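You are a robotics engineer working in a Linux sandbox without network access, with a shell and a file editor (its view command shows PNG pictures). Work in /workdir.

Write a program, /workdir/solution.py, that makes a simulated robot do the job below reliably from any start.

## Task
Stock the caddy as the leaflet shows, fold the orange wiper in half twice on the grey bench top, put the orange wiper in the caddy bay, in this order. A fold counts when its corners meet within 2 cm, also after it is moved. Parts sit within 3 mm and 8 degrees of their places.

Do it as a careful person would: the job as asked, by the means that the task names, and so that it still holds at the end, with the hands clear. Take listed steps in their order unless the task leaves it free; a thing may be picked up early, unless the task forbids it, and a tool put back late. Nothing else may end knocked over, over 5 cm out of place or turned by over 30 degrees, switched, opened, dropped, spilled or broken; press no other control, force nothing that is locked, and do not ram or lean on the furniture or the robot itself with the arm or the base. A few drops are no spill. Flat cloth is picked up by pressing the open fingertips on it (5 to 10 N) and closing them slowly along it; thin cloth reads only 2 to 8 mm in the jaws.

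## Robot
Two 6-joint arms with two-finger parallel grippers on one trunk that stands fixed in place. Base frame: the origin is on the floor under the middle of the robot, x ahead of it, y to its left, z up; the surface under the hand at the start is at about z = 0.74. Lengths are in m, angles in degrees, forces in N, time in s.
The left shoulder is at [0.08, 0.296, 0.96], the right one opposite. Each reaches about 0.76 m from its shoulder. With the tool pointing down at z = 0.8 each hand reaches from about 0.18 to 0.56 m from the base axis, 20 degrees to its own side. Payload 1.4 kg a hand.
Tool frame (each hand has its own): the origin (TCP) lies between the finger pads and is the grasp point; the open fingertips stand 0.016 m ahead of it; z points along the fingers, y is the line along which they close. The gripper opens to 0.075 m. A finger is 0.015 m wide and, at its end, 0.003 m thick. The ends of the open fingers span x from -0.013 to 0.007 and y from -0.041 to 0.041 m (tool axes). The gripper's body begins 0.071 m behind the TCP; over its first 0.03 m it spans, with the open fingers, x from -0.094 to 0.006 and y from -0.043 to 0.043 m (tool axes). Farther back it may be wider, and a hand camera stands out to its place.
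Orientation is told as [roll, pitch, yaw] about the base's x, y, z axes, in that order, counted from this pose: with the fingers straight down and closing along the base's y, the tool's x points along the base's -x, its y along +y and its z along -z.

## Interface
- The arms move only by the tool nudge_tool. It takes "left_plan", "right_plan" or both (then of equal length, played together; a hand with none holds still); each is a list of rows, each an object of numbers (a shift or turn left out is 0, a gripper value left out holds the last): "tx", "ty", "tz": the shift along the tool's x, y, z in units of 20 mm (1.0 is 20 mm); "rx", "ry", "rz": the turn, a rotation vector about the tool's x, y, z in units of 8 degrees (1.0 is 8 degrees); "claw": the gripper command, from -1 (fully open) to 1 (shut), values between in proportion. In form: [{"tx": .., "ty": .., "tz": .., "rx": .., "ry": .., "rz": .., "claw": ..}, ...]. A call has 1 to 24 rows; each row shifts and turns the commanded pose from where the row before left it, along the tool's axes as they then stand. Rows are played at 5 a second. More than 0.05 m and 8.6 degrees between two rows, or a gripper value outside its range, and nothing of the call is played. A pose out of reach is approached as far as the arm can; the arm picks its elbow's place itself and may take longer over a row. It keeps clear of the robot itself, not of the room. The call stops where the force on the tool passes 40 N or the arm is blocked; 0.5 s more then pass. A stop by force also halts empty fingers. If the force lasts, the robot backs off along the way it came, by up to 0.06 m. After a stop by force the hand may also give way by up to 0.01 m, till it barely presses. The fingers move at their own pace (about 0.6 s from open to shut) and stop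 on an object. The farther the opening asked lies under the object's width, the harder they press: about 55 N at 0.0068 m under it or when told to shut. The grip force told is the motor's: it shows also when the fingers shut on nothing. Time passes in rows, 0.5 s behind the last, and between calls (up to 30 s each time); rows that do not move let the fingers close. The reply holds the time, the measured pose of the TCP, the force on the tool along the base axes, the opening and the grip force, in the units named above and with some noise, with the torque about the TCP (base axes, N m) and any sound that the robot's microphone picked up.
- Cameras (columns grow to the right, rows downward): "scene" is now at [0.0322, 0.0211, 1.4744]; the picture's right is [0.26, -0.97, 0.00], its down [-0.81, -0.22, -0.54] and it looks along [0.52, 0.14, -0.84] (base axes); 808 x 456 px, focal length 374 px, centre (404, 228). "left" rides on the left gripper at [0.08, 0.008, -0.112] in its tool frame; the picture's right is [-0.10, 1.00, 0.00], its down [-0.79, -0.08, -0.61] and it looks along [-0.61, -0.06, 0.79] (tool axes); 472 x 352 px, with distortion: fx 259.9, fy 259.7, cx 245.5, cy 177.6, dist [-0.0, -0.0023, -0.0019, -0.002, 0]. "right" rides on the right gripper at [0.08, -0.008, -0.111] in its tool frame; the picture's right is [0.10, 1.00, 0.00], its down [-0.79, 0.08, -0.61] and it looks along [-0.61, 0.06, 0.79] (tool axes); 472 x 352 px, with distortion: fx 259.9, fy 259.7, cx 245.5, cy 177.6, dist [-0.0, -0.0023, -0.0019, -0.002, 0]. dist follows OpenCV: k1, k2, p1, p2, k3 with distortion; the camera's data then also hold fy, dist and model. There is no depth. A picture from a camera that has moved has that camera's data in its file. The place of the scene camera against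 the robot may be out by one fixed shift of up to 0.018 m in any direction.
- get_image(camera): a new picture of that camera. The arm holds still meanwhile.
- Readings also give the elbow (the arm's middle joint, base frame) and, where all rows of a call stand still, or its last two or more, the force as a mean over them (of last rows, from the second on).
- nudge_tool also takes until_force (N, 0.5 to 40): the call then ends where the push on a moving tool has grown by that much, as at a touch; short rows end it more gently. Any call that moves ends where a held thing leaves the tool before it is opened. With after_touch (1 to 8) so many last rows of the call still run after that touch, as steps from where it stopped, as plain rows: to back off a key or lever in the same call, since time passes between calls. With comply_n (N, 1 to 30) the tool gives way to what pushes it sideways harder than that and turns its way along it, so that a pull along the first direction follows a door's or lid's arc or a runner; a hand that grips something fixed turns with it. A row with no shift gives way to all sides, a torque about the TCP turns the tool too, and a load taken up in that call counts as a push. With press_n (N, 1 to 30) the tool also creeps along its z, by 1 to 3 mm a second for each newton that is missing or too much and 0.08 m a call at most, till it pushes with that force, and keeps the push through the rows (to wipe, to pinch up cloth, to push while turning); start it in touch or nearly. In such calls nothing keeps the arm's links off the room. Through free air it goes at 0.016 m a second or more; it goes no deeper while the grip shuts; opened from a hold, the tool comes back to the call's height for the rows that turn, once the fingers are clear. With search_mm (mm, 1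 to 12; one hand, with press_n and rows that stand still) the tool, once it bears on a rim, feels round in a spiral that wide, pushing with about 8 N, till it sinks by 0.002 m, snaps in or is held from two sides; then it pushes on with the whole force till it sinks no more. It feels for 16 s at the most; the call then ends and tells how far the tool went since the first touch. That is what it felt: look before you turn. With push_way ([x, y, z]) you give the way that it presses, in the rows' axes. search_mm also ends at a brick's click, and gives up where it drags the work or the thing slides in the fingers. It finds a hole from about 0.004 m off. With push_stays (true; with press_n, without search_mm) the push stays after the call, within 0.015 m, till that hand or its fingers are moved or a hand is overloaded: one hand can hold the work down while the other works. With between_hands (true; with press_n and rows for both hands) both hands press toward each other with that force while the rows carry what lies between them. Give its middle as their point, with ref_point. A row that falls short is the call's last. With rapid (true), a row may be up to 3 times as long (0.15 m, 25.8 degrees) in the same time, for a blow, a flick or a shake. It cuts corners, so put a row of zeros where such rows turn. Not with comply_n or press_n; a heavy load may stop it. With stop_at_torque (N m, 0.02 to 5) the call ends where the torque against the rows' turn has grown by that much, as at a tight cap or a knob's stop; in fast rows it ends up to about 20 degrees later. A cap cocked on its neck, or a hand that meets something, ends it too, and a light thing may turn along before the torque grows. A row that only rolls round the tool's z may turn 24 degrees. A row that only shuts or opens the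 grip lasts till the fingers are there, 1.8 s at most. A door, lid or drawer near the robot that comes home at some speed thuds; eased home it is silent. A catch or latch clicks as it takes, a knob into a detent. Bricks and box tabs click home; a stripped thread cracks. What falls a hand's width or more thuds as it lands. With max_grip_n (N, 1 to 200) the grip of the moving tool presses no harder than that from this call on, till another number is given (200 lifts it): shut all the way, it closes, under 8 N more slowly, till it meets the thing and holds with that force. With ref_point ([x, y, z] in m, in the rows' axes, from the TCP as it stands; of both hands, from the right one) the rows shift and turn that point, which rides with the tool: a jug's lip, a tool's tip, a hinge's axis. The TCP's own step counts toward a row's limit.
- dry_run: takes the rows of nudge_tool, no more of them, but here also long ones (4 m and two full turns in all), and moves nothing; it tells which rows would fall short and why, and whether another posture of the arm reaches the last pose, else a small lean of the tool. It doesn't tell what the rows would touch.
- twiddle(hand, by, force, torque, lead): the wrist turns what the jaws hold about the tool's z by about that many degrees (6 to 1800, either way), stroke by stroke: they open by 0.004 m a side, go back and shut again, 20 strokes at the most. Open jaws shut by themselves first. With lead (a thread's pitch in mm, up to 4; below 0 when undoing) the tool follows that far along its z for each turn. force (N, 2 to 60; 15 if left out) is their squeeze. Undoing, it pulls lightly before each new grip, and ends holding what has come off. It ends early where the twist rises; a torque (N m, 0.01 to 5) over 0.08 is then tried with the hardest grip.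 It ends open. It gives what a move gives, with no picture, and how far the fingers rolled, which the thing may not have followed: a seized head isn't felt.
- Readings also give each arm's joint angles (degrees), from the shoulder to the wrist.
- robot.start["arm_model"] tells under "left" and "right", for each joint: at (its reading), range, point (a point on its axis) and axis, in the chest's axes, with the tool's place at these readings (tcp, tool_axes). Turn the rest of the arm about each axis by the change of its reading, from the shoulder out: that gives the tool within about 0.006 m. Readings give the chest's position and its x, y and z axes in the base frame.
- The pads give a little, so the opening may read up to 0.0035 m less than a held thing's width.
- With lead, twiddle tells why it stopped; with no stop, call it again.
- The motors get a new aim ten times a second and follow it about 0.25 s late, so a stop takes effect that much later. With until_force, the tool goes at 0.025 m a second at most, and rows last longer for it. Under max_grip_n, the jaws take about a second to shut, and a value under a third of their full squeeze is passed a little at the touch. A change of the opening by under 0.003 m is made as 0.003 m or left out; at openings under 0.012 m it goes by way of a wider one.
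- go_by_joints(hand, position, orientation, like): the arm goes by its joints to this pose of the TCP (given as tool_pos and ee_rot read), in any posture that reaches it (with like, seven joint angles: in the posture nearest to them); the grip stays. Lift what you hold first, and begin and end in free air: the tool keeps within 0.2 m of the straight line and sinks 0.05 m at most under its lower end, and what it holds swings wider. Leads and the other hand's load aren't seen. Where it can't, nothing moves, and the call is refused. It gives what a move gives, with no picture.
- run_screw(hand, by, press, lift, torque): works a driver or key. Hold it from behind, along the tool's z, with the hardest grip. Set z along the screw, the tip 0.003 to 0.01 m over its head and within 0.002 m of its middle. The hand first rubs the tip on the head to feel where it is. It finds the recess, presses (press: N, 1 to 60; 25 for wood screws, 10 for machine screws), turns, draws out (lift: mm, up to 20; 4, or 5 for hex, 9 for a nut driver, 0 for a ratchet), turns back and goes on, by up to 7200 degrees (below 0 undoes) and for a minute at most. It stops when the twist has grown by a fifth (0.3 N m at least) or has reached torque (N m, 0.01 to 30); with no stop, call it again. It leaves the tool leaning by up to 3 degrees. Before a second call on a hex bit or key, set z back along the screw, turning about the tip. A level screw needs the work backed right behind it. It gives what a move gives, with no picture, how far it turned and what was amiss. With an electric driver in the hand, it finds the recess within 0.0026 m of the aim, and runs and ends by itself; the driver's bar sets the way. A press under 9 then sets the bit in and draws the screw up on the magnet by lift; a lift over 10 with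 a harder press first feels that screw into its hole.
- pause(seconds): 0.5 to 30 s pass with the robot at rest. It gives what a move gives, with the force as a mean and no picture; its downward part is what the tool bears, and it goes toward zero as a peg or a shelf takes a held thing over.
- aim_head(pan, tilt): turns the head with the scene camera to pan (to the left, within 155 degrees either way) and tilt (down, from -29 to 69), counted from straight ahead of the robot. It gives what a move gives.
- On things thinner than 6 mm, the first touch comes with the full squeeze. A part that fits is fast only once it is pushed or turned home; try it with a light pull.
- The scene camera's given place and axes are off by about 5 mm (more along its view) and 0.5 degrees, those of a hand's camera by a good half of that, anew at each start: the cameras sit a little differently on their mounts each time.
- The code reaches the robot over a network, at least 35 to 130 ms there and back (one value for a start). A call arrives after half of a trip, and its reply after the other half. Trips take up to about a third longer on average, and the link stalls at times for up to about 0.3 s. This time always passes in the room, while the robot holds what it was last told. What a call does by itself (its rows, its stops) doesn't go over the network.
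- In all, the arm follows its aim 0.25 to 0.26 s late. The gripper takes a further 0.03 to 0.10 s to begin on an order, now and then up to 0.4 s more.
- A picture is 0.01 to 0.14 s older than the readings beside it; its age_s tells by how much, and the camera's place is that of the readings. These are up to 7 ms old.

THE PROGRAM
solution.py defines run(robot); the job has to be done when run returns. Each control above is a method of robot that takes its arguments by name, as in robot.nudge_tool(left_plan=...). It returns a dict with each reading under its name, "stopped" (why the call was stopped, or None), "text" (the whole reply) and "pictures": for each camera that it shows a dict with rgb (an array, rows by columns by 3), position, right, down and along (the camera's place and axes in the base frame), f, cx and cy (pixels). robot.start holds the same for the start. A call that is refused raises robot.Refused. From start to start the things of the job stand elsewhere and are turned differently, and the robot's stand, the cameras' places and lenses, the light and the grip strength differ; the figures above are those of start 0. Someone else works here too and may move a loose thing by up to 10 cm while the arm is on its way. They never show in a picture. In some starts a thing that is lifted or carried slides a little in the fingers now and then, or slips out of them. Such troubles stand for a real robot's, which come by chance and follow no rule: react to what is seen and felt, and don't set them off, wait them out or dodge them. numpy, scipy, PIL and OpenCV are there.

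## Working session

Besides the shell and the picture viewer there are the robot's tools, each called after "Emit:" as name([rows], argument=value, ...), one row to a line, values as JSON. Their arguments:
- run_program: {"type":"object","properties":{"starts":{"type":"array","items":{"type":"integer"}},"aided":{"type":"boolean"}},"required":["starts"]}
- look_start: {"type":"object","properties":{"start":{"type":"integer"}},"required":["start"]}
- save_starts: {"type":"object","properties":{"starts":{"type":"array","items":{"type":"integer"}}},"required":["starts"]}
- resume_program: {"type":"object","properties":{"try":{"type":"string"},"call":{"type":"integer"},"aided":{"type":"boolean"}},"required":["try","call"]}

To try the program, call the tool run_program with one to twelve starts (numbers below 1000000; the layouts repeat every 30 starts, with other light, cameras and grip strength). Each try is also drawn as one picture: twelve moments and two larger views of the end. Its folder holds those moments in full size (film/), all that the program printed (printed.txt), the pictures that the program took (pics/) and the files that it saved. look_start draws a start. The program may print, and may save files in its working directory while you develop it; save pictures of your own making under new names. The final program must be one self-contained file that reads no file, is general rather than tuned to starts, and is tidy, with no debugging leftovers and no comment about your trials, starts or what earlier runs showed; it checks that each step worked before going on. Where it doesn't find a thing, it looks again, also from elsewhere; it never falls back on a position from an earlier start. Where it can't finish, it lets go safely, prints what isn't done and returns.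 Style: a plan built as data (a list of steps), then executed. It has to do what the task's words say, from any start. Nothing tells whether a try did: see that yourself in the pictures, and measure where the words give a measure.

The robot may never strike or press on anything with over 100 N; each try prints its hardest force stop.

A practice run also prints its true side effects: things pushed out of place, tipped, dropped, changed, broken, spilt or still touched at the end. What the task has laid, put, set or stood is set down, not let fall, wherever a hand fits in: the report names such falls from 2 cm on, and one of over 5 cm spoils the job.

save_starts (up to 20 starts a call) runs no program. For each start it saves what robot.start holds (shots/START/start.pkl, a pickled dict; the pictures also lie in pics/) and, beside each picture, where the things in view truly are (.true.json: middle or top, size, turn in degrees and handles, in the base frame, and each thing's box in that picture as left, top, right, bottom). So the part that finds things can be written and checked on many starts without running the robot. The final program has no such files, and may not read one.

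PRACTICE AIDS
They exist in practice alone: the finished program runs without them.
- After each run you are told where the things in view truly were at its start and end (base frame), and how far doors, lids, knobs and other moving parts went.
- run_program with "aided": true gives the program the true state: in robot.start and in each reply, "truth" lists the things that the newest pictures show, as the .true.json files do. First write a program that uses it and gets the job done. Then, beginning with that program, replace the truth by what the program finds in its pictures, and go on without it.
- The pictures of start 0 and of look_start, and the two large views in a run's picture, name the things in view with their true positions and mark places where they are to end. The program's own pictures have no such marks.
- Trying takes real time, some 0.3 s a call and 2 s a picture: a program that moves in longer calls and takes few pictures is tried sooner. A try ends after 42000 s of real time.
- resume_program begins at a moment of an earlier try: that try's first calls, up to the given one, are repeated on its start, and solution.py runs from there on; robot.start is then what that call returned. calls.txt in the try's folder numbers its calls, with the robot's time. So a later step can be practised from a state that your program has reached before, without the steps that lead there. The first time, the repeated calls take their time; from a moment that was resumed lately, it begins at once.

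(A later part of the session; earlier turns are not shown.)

View /workdir/view/v.png

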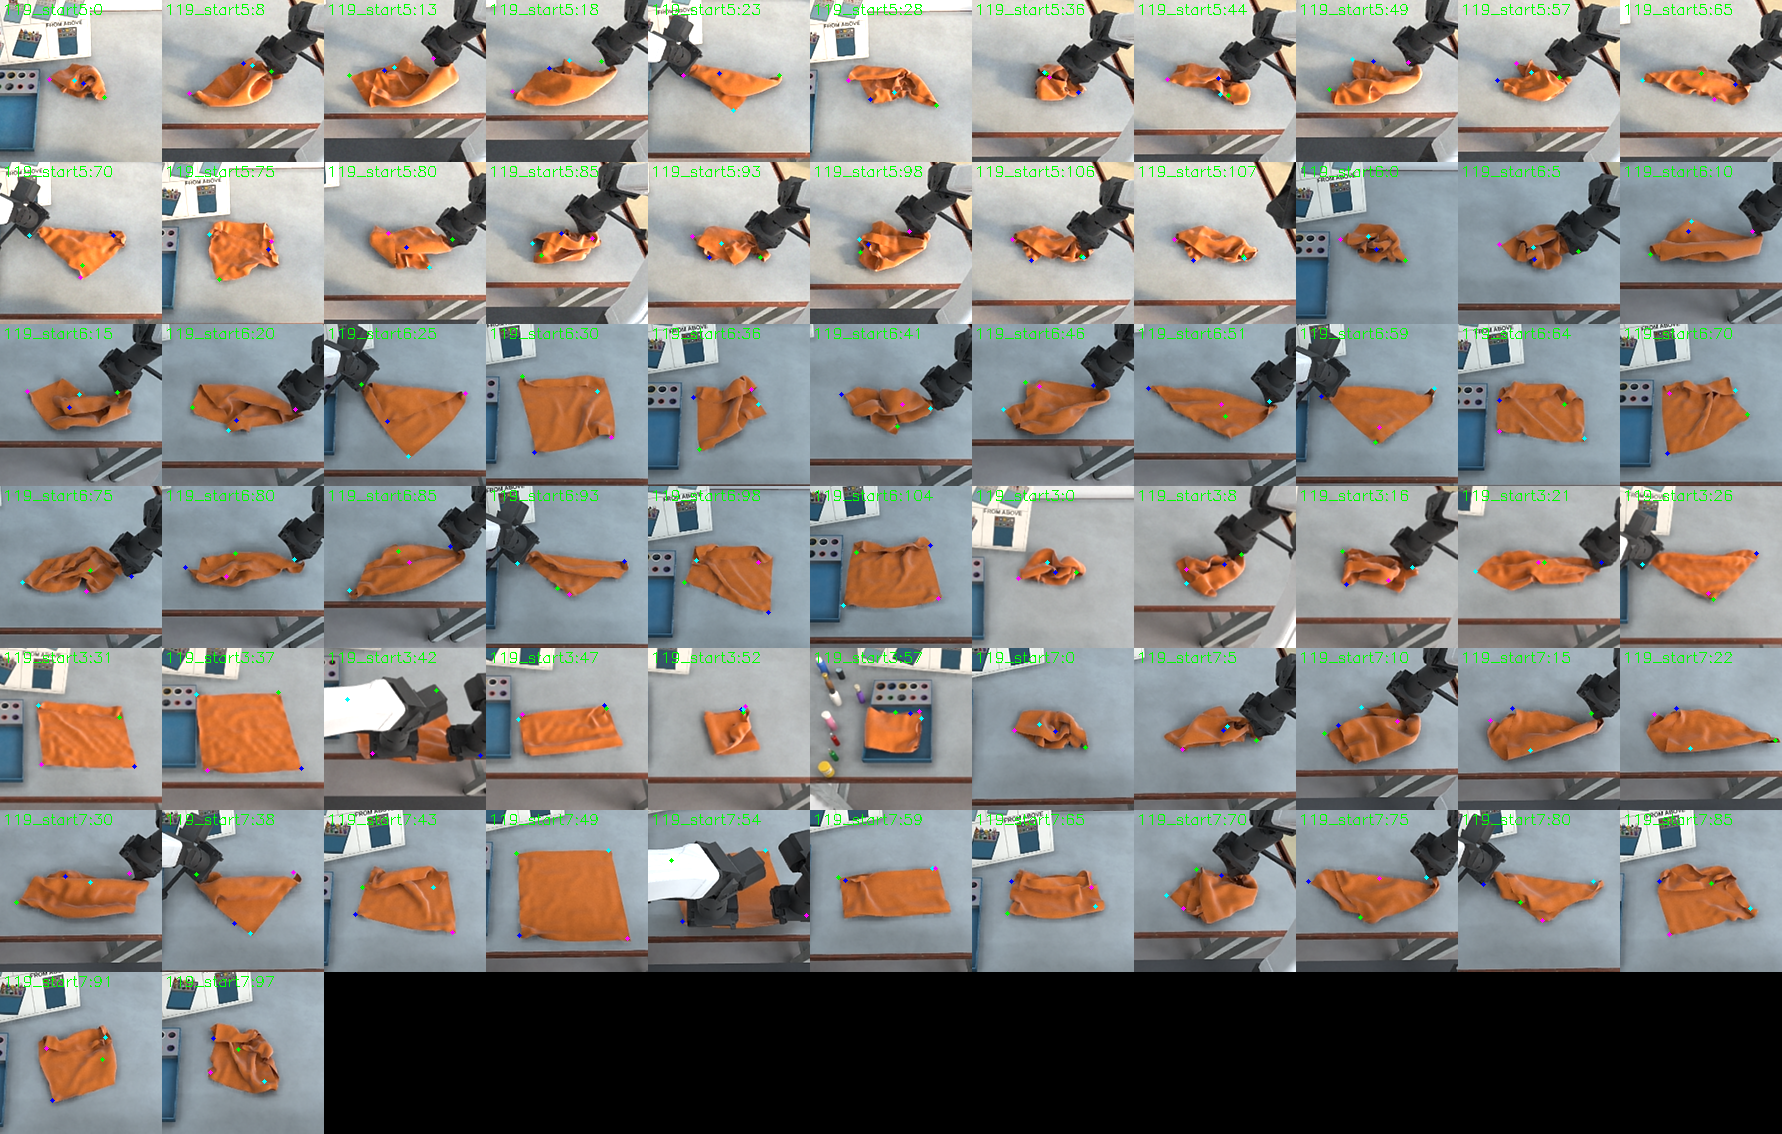

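```bash
cd /workdir/dev; cat full.py zz.py | head -50; ls ../runs/119_start4 | sed -n '1,200p' | grep -E "v0(29|3[0-8])"; python3 full.py 4 0.9 119_start4:29,30,31,32,34,35,36,37 119_start0:61,62,63,64; grep -E "^c(11[0-5]) " ../runs/119_start4/moves.txt | cut -c1-200
```

```text
import sys,glob,pickle,numpy as np,cv2
from lib import *
# full.py cols scale RUN:n,n : whole pictures upright with true corners
cols=int(sys.argv[1]); S=float(sys.argv[2]); ims=[]
for a in sys.argv[3:]:
    R,ns=a.split(':'); fs=sorted(glob.glob(f'../runs/{R}*/v*.pkl'))
    for n in ns.split(','):
        n=max(min(int(n),len(fs)-1),-len(fs)); v=load_view(fs[int(n)]); im=v.rgb; w=v.truth.get('orange wiper'); c=v.project(np.array(w['own_corners'])) if w else []
        if v.cam=='scene':
            m=v.project(np.array(w['centre'])).astype(int); im=cv2.resize(cv2.getRectSubPix(im,(236,176),tuple(map(float,m))),(472,352),interpolation=cv2.INTER_CUBIC); c=(c-m+[118,88])*2
        else: im=im[::-1,::-1]; c=np.array([471,351])-c if w else []
        im=cv2.resize(np.ascontiguousarray(im),None,fx=S,fy=S,interpolation=cv2.INTER_CUBIC); im=np.clip(im*1.2,0,255).astype(np.uint8)[...,::-1].copy(); cv2.putText(im,fs[int(n)].split('/')[-1][:-4],(2,14),0,0.5,(0,255,0))
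        for k,p in enumerate(c): cv2.circle(im,tuple(int(x*S) for x in p),2,[(255,0,0),(0,255,0),(255,255,0),(255,0,255)][k],-1)
        ims.append(im)
while len(ims)%cols: ims.append(ims[0]*0)
cv2.imwrite('../view/v.png',np.vstack([np.hstack(ims[i:i+cols]) for i in range(0,len(ims),cols)]))
import sys,glob,numpy as np,cv2
from lib import *
# zz.py cols scale RUN cam maxopening : crops round the fingertips
cols=int(sys.argv[1]); S=float(sys.argv[2]); ims=[]
for R in sys.argv[3].split(','):
  for cam in sys.argv[4].split(','):
    for f in sorted(glob.glob(f'../runs/{R}*/v*_{cam}.pkl')):
        v=load_view(f)
        if v.opening>float(sys.argv[5]): continue
        m=v.project(tip_of(v.tool)); im=cv2.getRectSubPix(v.rgb,(130,110),tuple(map(float,m)))[::-1,::-1]
        im=cv2.resize(np.ascontiguousarray(im),None,fx=S,fy=S,interpolation=cv2.INTER_CUBIC); im=np.clip(im*1.2,0,255).astype(np.uint8)[...,::-1].copy(); cv2.putText(im,f.split('/')[-1][:-4],(2,14),0,0.5,(0,255,0)); ims.append(im)
while len(ims)%cols: ims.append(ims[0]*0)
cv2.imwrite('../view/v.png',np.vstack([np.hstack(ims[i:i+cols]) for i in range(0,len(ims),cols)]))
v029_left.pkl
v030_right.pkl
v031_left.pkl
v032_right.pkl
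v033_scene.pkl
v034_left.pkl
v035_right.pkl
v036_left.pkl
v037_right.pkl
v038_scene.pkl
c110 t225.8 left at [ 0.3803 -0.052   0.7648] off [ 0.9 -1.  -2.2] [-0.01  0.48 -0.42 -0.15 -0.04 -0.03] F [ 0.4 -0.3  0.4] open 0.0297 {} None []
c111 t227.4 left at [ 0.3781 -0.0493  0.7588] off [-2.1  1.   0.8] [ 0.09 -0.42  0.64 -0.02 -0.05  0.03] F [ 0.  -1.2  7.2] open 0.0297 {} None []
c111 t227.4 right at [ 0.3764 -0.3082  0.7574] off [-3.   0.1 -0.1] [-0.13 -0.36  0.72 -0.27 -0.11 -0.04] F [ 0.  -0.1  6.9] open 0.0299 {} None []
c112 t229.6 left at [ 0.393  -0.0534  0.76  ] off [ 9.  -2.9  1. ] [-0.15 -0.12  0.11 -1.91  1.17 -0.55] F [-0.8 -1.3  2.6] open 0.0139 {} None []
c112 t229.6 right at [ 0.4027 -0.3124  0.7597] off [19.2 -4.4  2. ] [-0.17  0.16 -0.62 -3.56  0.16  0.61] F [0.5 0.4 0.3] open 0.0143 {} None []
c113 t231.5 left at [ 0.3958 -0.0547  0.7603] off [ 3.6 -5.5  1.5] [ 0.17  0.12 -0.59 -0.78  0.13 -0.39] F [-1.7  0.1  3.5] open 0.0002 {} None []
c113 t231.5 right at [ 0.3995 -0.3119  0.7583] off [ 8.9 -2.3  0.8] [-0.06 -0.01 -0.15 -1.81  0.21  0.45] F [-1.1 -0.8  3.7] open 0.0 {} None []
```

View /workdir/view/v.png

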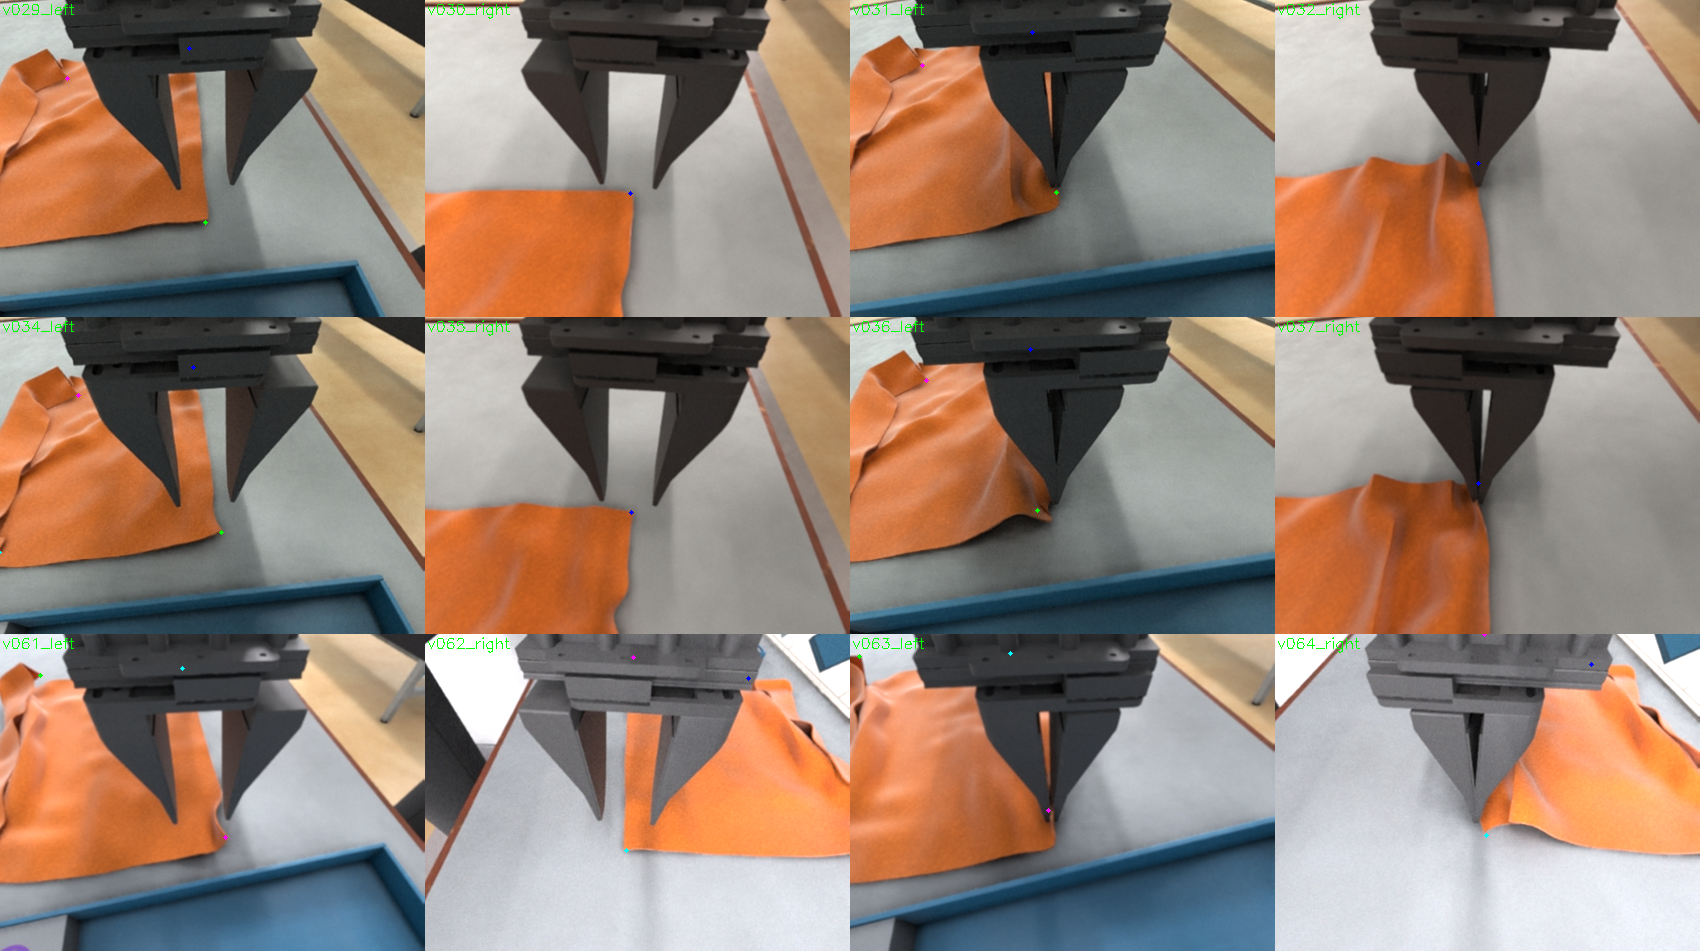

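```bash
cd /workdir/dev; grep -h "# drawn" ../runs/105_*/log.txt | awk '{printf "%.2f ", $6}'; echo; grep -n "def draw_along" -A16 old_64f.py; sed -n '/^class Rig/,$p' src/10_arm.py; cat src/60_wiper.py | sed -n '1,137p' | grep -E "def |class |\"\"\"" 
```

```text
0.31 0.34 0.35 0.38 0.26 0.33 0.31 0.29 0.21 0.24 0.39 0.38 0.38 0.25 0.25 0.33 0.25 0.35 0.23 0.38 0.39 0.28 0.35 0.31 0.34 0.36 0.26 0.36 0.34 0.37 0.25 0.32 0.33 0.22 0.34 0.30 0.35 0.33 0.34 0.27 0.33 0.34 0.33 0.33 0.33 0.30 0.34 0.30 0.36 0.27 0.32 0.28 0.32 0.35 0.28 0.36 0.34 0.32 0.36 0.32 0.33 0.30 0.34 
80:def draw_along(rig, room, ends, axes, way, length, drag=0.0):
81-    """Lift held cloth of a length until it hangs free, and draw it out along a way to just over end points."""
82-    stations = [(length + drag + 0.01, length + 0.03)] + [(1.08 * up - 0.016 + drag, up) for up in np.linspace(length - 0.01, 0.02, 6)]
83-    tracks = {hand: [end - back * way + up * UP for back, up in stations + [(0, 0.015)]] for hand, end in ends.items()}
84-    carry_wiper(rig, room, {hand: track[0] for hand, track in tracks.items()}, axes)
85-    rig.look('scene'); W('hanging')  #dbg
86-    lead_wiper(rig, room, {hand: track[1:] for hand, track in tracks.items()}, axes)
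87-
88-
89-def lay_out(rig, room, holds, way, length, drag):
90-    """Draw held cloth out along a way and set it down in these holds."""
91-    draw_along(rig, room, {hand: hold.pinch.at(0) for hand, hold in holds.items()},
92-               {hand: hold.axes for hand, hold in holds.items()}, way, length, drag)
93-    set_down(rig, holds)
94-
95-
96-def unfold(rig, room, heading):
class Rig:
    """The robot, moved and read in corrected poses."""

    def __init__(self, robot):
        self.robot = robot
        self.arms = {hand: Arm(hand) for hand in SIDE}
        self.scene_error = np.eye(4)
        self.take(robot.start)
        for arm in self.arms.values():
            arm.rebase(arm.lag)

    def take(self, reply, ways=None):
        for hand, arm in self.arms.items():
            arm.take(reply, (ways or {}).get(hand, ()))
        return reply

    def play(self, ways, openings=None, forces=None, rest=0, **options):
        """Take hands through equally many poses as read; tells why it stopped, if it did.

        openings and forces hold, for some of the hands, one value for each pose.
        """
        openings, forces = openings or {}, forces or {}
        steps = {hand: list(self.arms[hand].steps(way, forces.get(hand, [None] * len(way)))) for hand, way in ways.items()}
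        plans, lasts = {hand: [] for hand in ways}, [self.arms[hand].command for hand in ways]
        for index, commands in enumerate(zip(*([command for _, _, command in each] for each in steps.values()))):
            for hand, last, poses in zip(ways, lasts, spread(lasts, commands, 0.049, 8.5)):
                jaws = {"claw": claw_for(openings[hand][index])} if hand in openings else {}
                plans[hand] += [{**row_between(*pair), **jaws} for pair in zip([last] + poses, poses)]
            lasts = commands
        before = {hand: self.arms[hand].angles for hand in ways}
        total = len(next(iter(plans.values()))) + rest
        for part in np.array_split(np.arange(total), -(-total // 24)):
            rows = {f"{hand}_plan": [(plan + [{}] * rest)[k] for k in part] for hand, plan in plans.items()}
            reply = self.robot.nudge_tool(**rows, **options)
            stopped = reply["stopped"] or ("out of reach" if "out of reach" in reply["text"] else None)
            if stopped:
                break
        self.take(reply, {hand: [aim for aim, _, _ in each] for hand, each in steps.items() if not stopped})
        for hand, each in steps.items():
            arm = self.arms[hand]
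            arm.aim, arm.lag, arm.command = each[-1]
            dbg_move(self, hand, reply, options)  #dbg
            if stopped:
                arm.rebase(np.zeros(6))
            elif hand not in forces:
                moved = (np.abs(arm.angles - before[hand]) > 0.1) & (np.abs(arm.lag) >= FRICTION)
                lag = np.clip(joints_at(hand, arm.command) - arm.angles, -1.6 * FRICTION, 1.6 * FRICTION)
                arm.rebase(lag + 0.25 * moved * (np.sign(arm.lag) * FRICTION - lag))
        return stopped

    def glide(self, ways, step=0.038, jaws=None, **options):
        """Take hands through equally many poses as read, in steps of a length; jaws tells their openings."""
        fine = {hand: [pose_at(hand, self.arms[hand].aim)] for hand in ways}
        for goals in zip(*ways.values()):
            for hand, poses in zip(ways, spread([each[-1] for each in fine.values()], goals, step, min(7.0, 400 * step))):
                fine[hand] += poses
        openings = {hand: [opening] * len(fine[hand]) for hand, opening in (jaws or {}).items()}
        return self.play({hand: poses[1:] for hand, poses in fine.items()}, openings, **options)

    def move(self, ways, **options):
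        return self.glide({hand: [self.arms[hand].as_read(pose) for pose in way] for hand, way in ways.items()},
                          **options)

    def shift(self, shifts, **options):
        return self.move({hand: [shifted(self.arms[hand].pose, by)] for hand, by in shifts.items()}, **options)

    def settle(self, poses, within=0.001, tries=3, **options):
        """Move hands to poses, and again where they have come to rest beside them."""
        for _ in range(tries):
            off = {hand: [pose] for hand, pose in poses.items()
                   if (np.array(gap(self.arms[hand].pose, pose)) > (within, 0.7)).any()}
            if off:
                halves = {hand: [blend(self.arms[hand].pose, way[0], 0.6)] + way for hand, way in off.items()}
                self.move(halves, **options)

    def press(self, ways, forces, openings=None, **options):
        """Take hands through poses in touch with something, one row each, while they press with forces."""
        return self.play({hand: [self.arms[hand].as_read(pose) for pose in way] for hand, way in ways.items()},
                         openings, forces, **options)

    def swing(self, goals, **options):
        """Take hands to poses by turning their joints evenly, never sinking below both ends."""
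        ways = {}
        for hand, goal in goals.items():
            arm = self.arms[hand]
            last = arm.as_read(goal)
            way = [pose_at(hand, arm.aim + share * (joints_at(hand, last) - arm.aim)) for share in (0.25, 0.5, 0.75)]
            floor = min(lowest_of(arm.read), lowest_of(last))
            ways[hand] = [shifted(pose, UP * max(0, floor - lowest_of(pose))) for pose in way] + [last]
        return self.glide(ways, **options)

    def look(self, camera):
        view = View(self.robot.get_image(camera=camera)["pictures"][camera])
        if camera == "scene":
            view.pose = view.given @ self.scene_error
        else:
            arm = self.arms[camera]
            view.read, view.slack, view.tool, view.opening = arm.read, arm.slack, arm.pose, arm.opening
            view.pose = arm.error_at(arm.read) @ view.given @ arm.camera_error
        view.arms_in_view = [arm.balls for hand, arm in self.arms.items() if hand != camera]
        dbg_view(self, camera, view)  #dbg
        return view

    def look_round(self):
        return [self.look(camera) for camera in ("scene", *SIDE)]


def wiper_cover(view):
    """For each pixel the share that the wiper takes up."""
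class Corner:
    """Where two straight stretches of an outline meet: their directions from there, their lengths."""
    def angle(self):
def line_through(points):
    """The middle and direction of the line that fits points, and their greatest distance from it."""
def crossing(a, a_way, b, b_way):
class Outline:
    """The wiper's outline as if it all lay at one height, counter-clockwise from above.
    """
    def __init__(self, view, near=None, z=WIPER_Z):
    def farthest(self, heading):
    def inward_at(self, tip):
        """The heading from a tip of the outline into the cloth."""
    def depth(self):
    def corners(self):
    def frame(self):
        """The corners of the four straight lines that fit best, counter-clockwise."""
    def misfit(self, length, width):
        """By how much the outline departs from a rectangle of this size."""
def corners_seen(views, near, inward, within):
    """The square corners that pictures show near a point, with the cloth on their inward side."""
```

```bash
cd /workdir/dev; cp src/64_spreading.py old_64g.py; cp src/66_folding.py old_66h.py; python3 - <<'E'
import re
p='src/64_spreading.py'; s=open(p).read()
a=s.index('# The way of fingertips'); b=s.index('def working_corner')
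s=s[:a]+'''# Ways of fingertips that lay cloth out, from hanging free to lying: the distance to go and the height, in lengths of the cloth.
LONG_WAY = [(1.22, 1.1), (1.02, 0.93), (0.79, 0.78), (0.53, 0.53), (0.27, 0.27)]
SHORT_WAY = [(1.06, 1.1), (0.84, 0.93), (0.6, 0.785), (0.36, 0.585), (0.18, 0.36), (0.06, 0.17)]


'''+s[b:]
s=s.replace('''    """Pinch tips of the outline, each where a look from close by shows it."""''','''    """Pinch tips of the outline where a look from close by shows them; tells the heading of the cloth from each hand's own."""''')
s=s.replace('''    hover_over(rig, room, holds, 0.03)
    return close_on(rig, holds)
''','''    hover_over(rig, room, holds, 0.03)
    close_on(rig, holds)
    return {hand: outline.inward_at(tip) - holds[hand].heading for hand, tip in wanted.items()}
''')
s=s.replace('''            take_tips(rig, room, outline, {hand: outline.farthest(heading)}, pinches_near)
            if rig.arms[hand].opening < ONE_PLY or not left:
                return
''','''            twists = take_tips(rig, room, outline, {hand: outline.farthest(heading)}, pinches_near)
            if rig.arms[hand].opening < ONE_PLY or not left:
                return twists
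''')
a=s.index('def draw_along'); b=s.index('def tip_cost')
s=s[:a]+'''def track_to(end, heading, length, way):
    return np.array([at_height(end - length * back * level(heading), WIPER_Z + length * up) for back, up in way] + [end])


def stretch(rig):
    """Draw the hands apart until the cloth between them is taut."""
    gain = 1
    while gain > 0.011 and span_of(rig) < DIAGONAL - 0.03:
        before = span_of(rig)
        rig.shift({"right": 0.022 * level(-90)}, step=0.012)
        gain = span_of(rig) - before
        dbg('stretch', round(before, 3), round(gain, 3), [arm.force[1] for arm in rig.arms.values()], [arm.opening for arm in rig.arms.values()])  #dbg


def lay_out(rig, room, twists, end, heading, length):
    """Lift held cloth of a length until it hangs free and draw it out toward a heading, with the hands turned to let it trail.

    The left hand, or else the right one, comes down at the end; two hands keep the cloth taut between them.
    """
    track, both = track_to(end, heading, length, LONG_WAY), len(twists) == 2
    track[0, 2] = max(track[0, 2], WIPER_Z + 0.31)
    aside, axes = {"left": 0 * UP, "right": both * span_of(rig) * level(-90)}, {}
    for hand, twist in twists.items():
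        radials = heading_of(track + aside[hand] - arm_root(hand))
        trail, most = heading + 180 + 45 * both * SIDE[hand] * np.cos(np.radians(heading)), 100 - np.ptp(radials) / 2
        axes[hand] = tool_axes(radials.mean() + np.clip(wrapped(trail - twist - radials.mean()), -most, most), 0)
    carry_wiper(rig, room, {hand: track[0] + aside[hand] for hand in twists}, axes)
    if both:
        stretch(rig)
        aside["right"] = (span_of(rig) - 0.004) * level(-90)
    rig.look('scene'); W('hanging')  #dbg
    lead_wiper(rig, room, {hand: track[1:] + aside[hand] for hand in twists}, axes)


def lay_hem(rig, room, twists, heading):
    """Lay cloth that both hands hold by a hem out flat, away from the robot or toward it, and let go."""
    lay_out(rig, room, twists, working_corner(room) + [0.27 if heading == 0 else 0.02, -0.03, 0.015], heading, 0.255)
    let_go(rig, room)


def unfold(rig, room, heading):
    """Open the cloth corner by corner: what trails behind when it is drawn out is one of its own corners."""
    start, length = working_corner(room) + 0.015 * UP, DIAGONAL - TIP_DEPTH
    for count in range(5):
        twists = take_one_ply(rig, room, "right", heading, (gathers_near, pleats_near))
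        lay_out(rig, room, twists, start + [0.12, -0.07 - length, 0], -90, length - 0.02)
        offsets = Outline(rig.look("scene")).points - tips(rig)["right"]
        trailing = offsets[np.linalg.norm(offsets, axis=1).argmax()]
        heading = heading_of(trailing)
        dbg('# drawn', np.linalg.norm(trailing)); W('drawn')  #dbg
        if np.linalg.norm(trailing) > length - 0.055 - 0.015 * count:
            break
        let_go(rig, room)
    else:
        raise Trouble("the wiper does not fall open")
    twists |= take_one_ply(rig, room, "left", heading, (gathers_near, pleats_near))
    lay_out(rig, room, twists, start + [0.02, -0.03, 0], 180, DIAGONAL / 2)
    let_go(rig, room, ["right"])
    rig.look('scene'); dbg('# triangle'); W('triangle')  #dbg
    twists |= take_one_ply(rig, room, "right", 0, [partial(pleats_near, inset=inset) for inset in (0.02, 0.04, 0.011)])
    lay_hem(rig, room, twists, 0)


'''+s[b:]
a=s.index('def hem_cost')
s=s[:a]+'''def rate_hem(room, outline, left, right):
    """How little two tips promise to be the ends of one hem, and the heading that the cloth is best laid out to from them."""
    span = right.point - left.point
    count = (right.index - left.index) % len(outline.points)
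    rims = np.split(np.roll(outline.points, -left.index, 0) - left.point, [count])
    near, far = (np.abs(np.cross(rim, unit(span))[:, 2]).max() for rim in rims)
    cost = min(near, far) / 0.015 + abs(np.linalg.norm(span) - WIPER_SIDE) / 0.02 + tip_cost(room, left) + tip_cost(room, right)
    return cost + (wrapped(heading_of(span) + 90) / 70) ** 4 + 1.5 * (near < far), 180 * (near < far)


def hem_to_smooth(room, outline):
    """The heading and the ends for the most promising hem that the hands can take, or None."""
    hems = [(*rate_hem(room, outline, *pair), *(corner.point for corner in pair)) for pair in permutations(outline.corners, 2)]
    for cost, heading, left, right in sorted(hems, key=lambda hem: hem[0]):
        dbg('hem cost', round(cost, 1), heading, left, right)  #dbg
        if cost > 11 or outline.area < 0.04:
            return None
        if best_holds(room, {hand: pleats_near(room, outline, tip, right - left) for hand, tip in zip(SIDE, (left, right))})[0]:
            return heading, left, right


def fetch_back(rig, room, outline):
    """Take cloth that lies on the caddy, or where its tips cannot be had, to the free part of the bench."""
    places = outline.middle + np.r_[np.zeros((1, 3)), 0.04 * level(np.arange(0, 360, 60))] + 0.006 * UP
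    pleats = [Pinch(place, level(heading), cost=1e3 * np.sum((place - outline.middle) ** 2))
              for place in places[WIPER_CHART.read(outline.depth, places) > 0.015] for heading in range(0, 180, 30)]
    holds = choose_holds(room, {"right": pleats}, rig.arms["left"].balls)
    hover_over(rig, room, holds, 0.05)
    close_on(rig, holds)
    lay_out(rig, room, {"right": 90 - holds["right"].heading}, working_corner(room) + [0.12, -0.3, 0.015], -90, 0.22)
    let_go(rig, room)


def spread_wiper(rig, room, outline):
    """One go at getting the cloth flat, by the means that its outline and the goes so far suggest."""
    near, hem, goes = near_hem(outline), hem_to_smooth(room, outline), room.goes
    holds = near and outline.area > 0.45 * WIPER_SIDE**2 and hem_holds(room, near, [squaring(room, near)])
    if outline.middle[1] > room.caddy[1, 3] - CADDY_HALF[1] or goes[-3:] == ["unfold"] * 3:
        goes.append("fetch")
        fetch_back(rig, room, outline)
    elif holds and goes[-3:] != ["draw back"] * 3:
        goes.append("draw back")
        draw_back(rig, room, near, holds)
    elif hem and goes[-3:] != ["smooth"] * 3:
        goes.append("smooth")
        heading, left, right = hem
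        twists = take_tips(rig, room, outline, {"left": left, "right": right}, partial(pleats_near, hem=right - left))
        lay_hem(rig, room, twists, heading)
    else:
        best = min(outline.corners, key=lambda corner: tip_cost(room, corner), default=None)
        goes.append("unfold")
        unfold(rig, room, heading_of(best.point - outline.middle) if goes[:-1] and best else -125)
'''
open(p,'w').write(s)
p='src/66_folding.py'; s=open(p).read()
s=s.replace('outline, attempt):','outline):')
s=s.replace('''    way = -holds["left"].pinch.way
    draw_along(rig, room, ends, {hand: hold.axes for hand, hold in holds.items()}, way, 0.275, 0.01, stiffness=(6, 0.5, 3))
''','''    way, axes = -holds["left"].pinch.way, {hand: hold.axes for hand, hold in holds.items()}
    tracks = {hand: track_to(end, heading_of(way), 0.275, SHORT_WAY) for hand, end in ends.items()}
    carry_wiper(rig, room, {hand: track[0] for hand, track in tracks.items()}, axes, stiffness=(6, 0.5, 3))
    lead_wiper(rig, room, {hand: track[1:] for hand, track in tracks.items()}, axes, stiffness=(6, 0.5, 3))
''')
s=s.replace('''    return [Pinch(place + extra * inside, hem.inward, opening, hem.inward * opening / 2, facing * inside, rise=plies * PLY - 0.0005, weight=4.0)
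''','''    drift, weight = (0 * UP, 5.5) if plies == 1 else (hem.inward * opening / 2, 4.0)
    return [Pinch(place + extra * inside, hem.inward, opening, drift, facing * inside, rise=plies * PLY - 0.0005, weight=weight)
''')
open(p,'w').write(s)
p='src/40_room.py'; s=open(p).read()
s=s.replace("    parts: dict = field(default_factory=dict)\n","    parts: dict = field(default_factory=dict)\n    goes: list = field(default_factory=list)\n")
open(p,'w').write(s)
s=open('c49.py').read()
s=s.replace('attempt=0; o=','o=').replace('do(rig,room,o,attempt)','do(rig,room,o)').replace("        attempt+=name=='spread'\n","").replace("index=0; attempt=0; ","return").replace("dbg('RESULT',name,holding==index)","dbg('RESULT',room.goes[-1].replace(' ','') if name=='spread' else name,holding==index)").replace('760','600')
open('c49.py','w').write(s)
E
grep -n "def unit" -A3 src/00_head.py; grep -n "def tool_axes" -A5 src/*.py; cat c50t.py B.sh; cat mock.py | head -60
```

```text
75:def unit(vector):
76-    vector = np.asarray(vector, float)
77-    return vector / np.maximum(np.linalg.norm(vector, axis=-1, keepdims=True), 1e-12)
78-
src/00_head.py:98:def tool_axes(heading, lean, roll=0.0):
src/00_head.py-99-    """Axes of a tool whose fingers lean from straight down toward a heading."""
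src/00_head.py-100-    angles = np.stack(np.broadcast_arrays(roll, -np.asarray(lean), heading), -1)
src/00_head.py-101-    return Rotation.from_euler("xyz", angles, degrees=True).as_matrix() * [-1, 1, -1]
src/00_head.py-102-
src/00_head.py-103-
STEPS=[('spread',spread_wiper,lies_flat),('fold1',fold_first,lies_halved),('fold2',fold_second,lies_quartered),('stow',stow_wiper,lies_in_bay)]
def cloth_loop(rig,room,index,steps):
    attempt=0; o=survey(rig,'start'); dbg('ready',index and STEPS[index-1][2](room,o))
    for _ in range(steps):
        name,do,check=STEPS[index]
        top=index
        try:
            do(rig,room,o,attempt); park(rig,room)
        except Trouble as e:
            dbg('TROUBLE',name,e); let_go(rig,room); top=max(index-1,0)
        attempt+=name=='spread'
        o=survey(rig,name)
        if name=='fold1': SE('')
        holding=next((k for k in range(top,-1,-1) if STEPS[k][2](room,o)),-1)
        dbg('RESULT',name,holding==index)
        if holding<index and name!="spread": return
        index=holding+1
        if index==4: return
def run(robot):
    rig,caddy=dev_setup(robot,park=False); room=dev_room(caddy); rig.look('scene'); room=dev_room(caddy)
    cloth_loop(rig,room,ARGS)
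def unfold(*a): raise SystemExit
#!/bin/bash
# B.sh template 'args' [start] [lib]
cd /workdir/dev; (cat ${4:-c43lib.py}; sed "s/ARGS/$2/" $1) > cur.py; python3 build.py cur.py ${3:-25}
from lib import *
import lib
class MockRig(Rig):
    def __init__(s):
        s.arms={h:Arm(h) for h in SIDE}; s.log=[]
        for h,a in s.arms.items(): a.force=np.zeros(3); a.opening=0.003; s.put(h,park_pose(h))
    def put(s,h,g): a=s.arms[h]; a.angles=a.aim=joints_at(h,g); a.read=pose_at(h,a.aim)
    def play(s,ways,*a,**k):
        for goals in zip(*ways.values()):
            for h,g in zip(ways,goals): s.put(h,g)
            s.log.append({h:a.read for h,a in s.arms.items()})
    def look(s,c): pass
def desc(p):
    z=p[:3,2]; return f"tip{np.round(tip_of(p),2)} hd{heading_of(-p[:3,0]):.0f} tilt{np.degrees(np.arccos(-z[2])):.0f}>{heading_of(z):.0f}"
def report(rig,room,every=3):
    worst=[9,9,9]
    for i,l in enumerate(rig.log):
        b={h:balls_at(h,p,0.01) for h,p in l.items()}; sp=[solve_arm(h,p[:3,3],p[:3,:3])[1] for h,p in l.items()]; cl=[room.clearance(b[h]) for h in l]; g=balls_apart(*b.values()); worst=np.minimum(worst,[min(sp),min(cl),g])
        if (every and (i%every==0 or i==len(rig.log)-1)) or (i%2==0 and (min(sp)<0.005 or min(cl)<0.004 or g<0.014)): print(i,'|'.join(desc(p)+f" sp{s:.3f} cl{c:.3f}" for p,s,c in zip(l.values(),sp,cl)),f"gap{g:.3f}")
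    print('rows',len(rig.log),'worst spare,clear,gap',worst); rig.log=[]
lib.W=lambda *a:None
class FakeOutline:
    def __init__(s,x0,x1,y0,y1):
        P=np.array([[x0,y0,WIPER_Z],[x1,y0,WIPER_Z],[x1,y1,WIPER_Z],[x0,y1,WIPER_Z]]); s.points=P; s.middle=P.mean(0)
        s.corners=[Corner(P[i],unit(np.array([P[(i+1)%4]-P[i],P[i-1]-P[i]])),np.array([.3,.3]),0) for i in range(4)]
    farthest=Outline.farthest; corner_near=Outline.corner_near
class Echo:
    def __init__(s,v): pass
    def corner_near(s,p): return Corner(p,None,None,0)
def quiet(keep=('chosen',)):
    lib.dbg=lambda *a:print(*a) if a[0] in keep or (a[0]=='track' and a[-1]>100) else None
```

```bash
cd /workdir/dev; python3 build.py c49.py >/dev/null; cat rooms.py; cat > t_l.py <<'E'
from mock import *
from rooms import *
quiet(())
lib.stretch=lambda rig:None
for n in (25,10,6,5):
    room=room_of(n,True); wc=working_corner(room); print('==',n,wc)
    for name,L,R,tw,end,heading,length in [
      *[('draw',None,(wc+[0.12,-0.15,0],h),{'right':t},wc+[0.12,-0.07-0.394,0.015],-90,0.374) for h,t in((-90,0),(90,180),(0,-90))],
      *[('tri',(wc+[0.12,-0.09,0],-90),(wc+[0.12,-0.464,0.015],h),{'left':0,'right':t},wc+[0.02,-0.03,0.015],180,0.206) for h,t in((75,0),(-68,180))],
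      *[('hem',(wc+[0.02,-0.03,0.015],-45),(wc+[0.19,-0.22,0],h),{'left':0,'right':180-h},wc+[0.27,-0.03,0.015],0,0.255) for h in(0,60,-60,-100)],
      *[('far',(wc+[0.26,-0.04,0],0),(wc+[0.26,-0.28,0],0),{'left':-135,'right':135},wc+[0.27,-0.03,0.015],0,0.255)],
      *[('near',(wc+[0.03,-0.04,0],0),(wc+[0.03,-0.28,0],0),{'left':-45,'right':45},wc+[0.02,-0.03,0.015],180,0.255)]]:
        rig=MockRig()
        for hand,x in (('left',L),('right',R)):
            if x:
                for lean in range(0,60,5):
                    p=at_tip(x[0],tool_axes(x[1],lean))
                    if in_reach(hand,p[:3,3],p[:3,:3],spare=0.015,room=7): break
                rig.put(hand,p)
        try:
            lay_out(rig,room,tw,end,heading,length); print(name,tw,[desc(rig.arms[h].pose) for h in tw],end=' '); report(rig,room,0)
        except Trouble as e: print(name,tw,'TROUBLE',e)
E
timeout 550 python3 t_l.py 2>&1 | cut -c1-230
```

```text
from lib import *
import lib,json,glob
def truth(n):
    t={}
    for f in glob.glob(f'../shots/{n}/pics/000_*.true.json'): t.update({x['name']:x for x in json.load(open(f))['things']})
    return t
CX={25:(.348,.055),22:(.398,.055),**dict.fromkeys((1,19,26),(.398,.105)),**dict.fromkeys((2,9,14,15,16,28),(.448,.055)),**dict.fromkeys((4,11,12,13,21),(.448,.105)),0:(.448,.155),20:(.448,.155),5:(.448,.205),7:(.448,.205),**dict.fromkeys((10,17,23,24,27),(.498,.055)),**dict.fromkeys((3,8,18),(.498,.105)),6:(.498,.155),29:(.498,.155)}
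def room_of(n,stocked=True):
    t=truth(n); lib._D.truth={k:v for k,v in t.items() if k=='leaflet' or not stocked}
    if 'leaflet' not in t: lib._D.truth['leaflet']=dict(centre=[CX[n][0]+0.295,CX[n][1]-0.1],yaw=-90)
    return dev_room(pose_of([*CX[n],0]))
Traceback (most recent call last):
  File "/workdir/dev/t_l.py", line 1, in <module>
    from mock import *
  File "/workdir/dev/mock.py", line 22, in <module>
    class FakeOutline:
  File "/workdir/dev/mock.py", line 26, in FakeOutline
    farthest=Outline.farthest; corner_near=Outline.corner_near
                                           ^^^^^^^^^^^^^^^^^^^
AttributeError: type object 'Outline' has no attribute 'corner_near'
```

```bash
cd /workdir/dev; sed -i 's/; corner_near=Outline.corner_near//' mock.py; timeout 550 python3 t_l.py 2>&1 | cut -c1-200 | sed 's/worst spare,clear,gap//; s/rows //' 
```

```text
/workdir/dev/mock.py:14: RuntimeWarning: invalid value encountered in arccos
  z=p[:3,2]; return f"tip{np.round(tip_of(p),2)} hd{heading_of(-p[:3,0]):.0f} tilt{np.degrees(np.arccos(-z[2])):.0f}>{heading_of(z):.0f}"
== 25 [ 0.275 -0.085  0.742]
draw {'right': 0} ['tip[ 0.39 -0.55  0.76] hd65 tilt0>150'] 64  [0.0315 0.0673 0.2524]
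draw {'right': 180} ['tip[ 0.39 -0.55  0.76] hd-67 tilt0>140'] 64  [0.0311 0.0679 0.2494]
draw {'right': -90} ['tip[ 0.39 -0.55  0.76] hd-67 tilt0>140'] 52  [0.0438 0.0679 0.2938]
tri {'left': 0, 'right': 0} ['tip[ 0.3  -0.11  0.76] hd-45 tilt10>-90', 'tip[ 0.29 -0.49  0.76] hd45 tilt0>151'] 42  [0.0124 0.0074 0.1739]
tri {'left': 0, 'right': 180} ['tip[ 0.3  -0.11  0.76] hd-45 tilt10>-90', 'tip[ 0.29 -0.49  0.76] hd-120 tilt0>132'] 43  [0.0129 0.0073 0.1897]
hem {'left': 0, 'right': 180} ['tip[ 0.54 -0.11  0.76] hd-135 tilt28>-45', 'tip[ 0.54 -0.37  0.76] hd-45 tilt10>-0'] 49  [0.0146 0.0322 0.035 ]
hem {'left': 0, 'right': 120} ['tip[ 0.54 -0.11  0.76] hd-135 tilt28>-45', 'tip[ 0.54 -0.37  0.76] hd15 tilt10>-0'] 49  [0.0167 0.0322 0.0271]
hem {'left': 0, 'right': 240} ['tip[ 0.54 -0.11  0.76] hd-135 tilt28>-45', 'tip[ 0.54 -0.37  0.76] hd-105 tilt0>166'] 49  [0.0145 0.0322 0.0515]
hem {'left': 0, 'right': 280} ['tip[ 0.54 -0.11  0.76] hd-135 tilt28>-45', 'tip[ 0.54 -0.37  0.76] hd-107 tilt0>166'] 49  [0.0145 0.0322 0.0691]
far {'left': -135, 'right': 135} ['tip[ 0.54 -0.11  0.76] hd6 tilt36>-34', 'tip[ 0.54 -0.35  0.76] hd-0 tilt10>-0'] 44  [0.0141 0.0268 0.1037]
near {'left': -45, 'right': 45} ['tip[ 0.29 -0.11  0.76] hd-0 tilt0>125', 'tip[ 0.29 -0.35  0.76] hd-0 tilt0>170'] 44  [0.0124 0.0333 0.0955]
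== 10 [ 0.323 -0.085  0.742]
draw {'right': 0} ['tip[ 0.44 -0.55  0.76] hd68 tilt0>153'] 65  [0.0134 0.068  0.2659]
draw {'right': 180} ['tip[ 0.44 -0.55  0.76] hd-70 tilt0>143'] 66  [0.0171 0.0686 0.3004]
draw {'right': -90} ['tip[ 0.44 -0.55  0.76] hd-70 tiltnan>143'] 52  [0.0257 0.0686 0.2547]
tri {'left': 0, 'right': 0} ['tip[ 0.34 -0.11  0.76] hd-45 tilt10>-90', 'tip[ 0.34 -0.49  0.76] hd45 tilt0>155'] 42  [0.015  0.0348 0.1815]
tri {'left': 0, 'right': 180} ['tip[ 0.34 -0.11  0.76] hd-45 tilt10>-90', 'tip[ 0.34 -0.49  0.76] hd-118 tilt0>138'] 42  [0.0159 0.0347 0.1982]
hem {'left': 0, 'right': 180} ['tip[ 0.59 -0.11  0.76] hd-133 tilt36>-34', 'tip[ 0.59 -0.37  0.76] hd-47 tilt20>-0'] 49  [0.0124 0.0416 0.0438]
hem {'left': 0, 'right': 120} ['tip[ 0.59 -0.11  0.76] hd-133 tilt36>-34', 'tip[ 0.59 -0.37  0.76] hd16 tilt20>-0'] 49  [0.0124 0.0416 0.0368]
hem {'left': 0, 'right': 240} ['tip[ 0.59 -0.11  0.76] hd-133 tilt36>-34', 'tip[ 0.59 -0.37  0.76] hd-105 tilt10>-0'] 49  [0.0124 0.0416 0.0683]
hem {'left': 0, 'right': 280} ['tip[ 0.59 -0.11  0.76] hd-133 tilt36>-34', 'tip[ 0.59 -0.37  0.76] hd-106 tilt10>-0'] 49  [0.0124 0.0416 0.0824]
far {'left': -135, 'right': 135} ['tip[ 0.59 -0.11  0.76] hd6 tilt51>-11', 'tip[ 0.59 -0.35  0.76] hd-0 tilt20>-0'] 44  [0.0104 0.0171 0.124 ]
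near {'left': -45, 'right': 45} ['tip[ 0.34 -0.11  0.76] hd0 tilt10>-90', 'tip[ 0.34 -0.35  0.76] hd0 tilt0>171'] 44  [0.0137 0.0587 0.0964]
== 6 [0.323 0.    0.742]
draw {'right': 0} ['tip[ 0.44 -0.46  0.76] hd79 tilt0>164'] 65  [0.0249 0.0673 0.2125]
draw {'right': 180} ['tip[ 0.44 -0.46  0.76] hd-60 tilt0>153'] 65  [0.0195 0.0679 0.2145]
draw {'right': -90} ['tip[ 0.44 -0.46  0.76] hd79 tilt0>164'] 52  [0.0129 0.0673 0.2125]
tri {'left': 0, 'right': 0} ['tip[ 0.34 -0.03  0.76] hd-45 tilt0>131', 'tip[ 0.34 -0.4   0.76] hd45 tilt0>168'] 42  [0.015  0.0661 0.1577]
tri {'left': 0, 'right': 180} ['tip[ 0.34 -0.03  0.76] hd-45 tilt0>131', 'tip[ 0.34 -0.4   0.76] hd-110 tilt0>151'] 42  [0.015  0.0659 0.1746]
hem {'left': 0, 'right': 180} ['tip[ 0.59 -0.03  0.76] hd-131 tilt28>-45', 'tip[ 0.59 -0.28  0.76] hd-47 tilt20>-0'] 45  [0.014  0.0355 0.0359]
hem {'left': 0, 'right': 120} ['tip[ 0.59 -0.03  0.76] hd-131 tilt28>-45', 'tip[ 0.59 -0.28  0.76] hd16 tilt20>0'] 45  [0.0215 0.0355 0.021 ]
hem {'left': 0, 'right': 240} ['tip[ 0.59 -0.03  0.76] hd-131 tilt28>-45', 'tip[ 0.59 -0.28  0.76] hd-96 tilt10>-0'] 45  [0.0215 0.0355 0.0452]
hem {'left': 0, 'right': 280} ['tip[ 0.59 -0.03  0.76] hd-131 tilt28>-45', 'tip[ 0.59 -0.28  0.76] hd-97 tilt10>-0'] 45  [0.0215 0.0355 0.0618]
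far {'left': -135, 'right': 135} ['tip[ 0.59 -0.03  0.76] hd6 tilt36>-34', 'tip[ 0.59 -0.27  0.76] hd0 tilt20>0'] 44  [0.0155 0.0281 0.1187]
near {'left': -45, 'right': 45} ['tip[ 0.34 -0.03  0.76] hd-0 tilt0>135', 'tip[ 0.34 -0.27  0.76] hd0 tilt0>-174'] 45  [0.0123 0.0661 0.0971]
== 5 [0.275 0.    0.742]
draw {'right': 0} ['tip[ 0.39 -0.46  0.76] hd77 tilt0>162'] 64  [0.016  0.0667 0.2053]
draw {'right': 180} ['tip[ 0.39 -0.46  0.76] hd-56 tiltnan>150'] 65  [0.0168 0.0672 0.2154]
draw {'right': -90} ['tip[ 0.39 -0.46  0.76] hd77 tilt0>162'] 52  [0.0168 0.0667 0.2053]
tri {'left': 0, 'right': 0} ['tip[ 0.29 -0.03  0.76] hd-45 tilt0>127', 'tip[ 0.29 -0.4   0.76] hd45 tilt0>166'] 42  [0.014  0.0616 0.157 ]
tri {'left': 0, 'right': 180} ['tip[ 0.29 -0.03  0.76] hd-45 tilt0>127', 'tip[ 0.29 -0.4   0.76] hd-111 tilt0>145'] 44  [0.014  0.0595 0.1712]
hem {'left': 0, 'right': 180} ['tip[ 0.54 -0.03  0.76] hd-133 tilt14>-45', 'tip[ 0.54 -0.28  0.76] hd-45 tilt10>-0'] 49  [0.014  0.061  0.0413]
hem {'left': 0, 'right': 120} ['tip[ 0.54 -0.03  0.76] hd-133 tilt14>-45', 'tip[ 0.54 -0.28  0.76] hd15 tilt10>0'] 49  [0.014 0.061 0.028]
hem {'left': 0, 'right': 240} ['tip[ 0.54 -0.03  0.76] hd-133 tilt14>-45', 'tip[ 0.54 -0.28  0.76] hd-96 tilt0>176'] 49  [0.014  0.061  0.0456]
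hem {'left': 0, 'right': 280} ['tip[ 0.54 -0.03  0.76] hd-133 tilt14>-45', 'tip[ 0.54 -0.28  0.76] hd-96 tilt0>176'] 49  [0.014  0.061  0.0652]
far {'left': -135, 'right': 135} ['tip[ 0.54 -0.03  0.76] hd-0 tilt30>-0', 'tip[ 0.54 -0.27  0.76] hd0 tilt10>0'] 45  [0.0121 0.0665 0.1087]
near {'left': -45, 'right': 45} ['tip[ 0.29 -0.03  0.76] hd-0 tilt0>131', 'tip[ 0.29 -0.27  0.76] hd-0 tilt0>-174'] 44  [0.0131 0.0333 0.0968]
```

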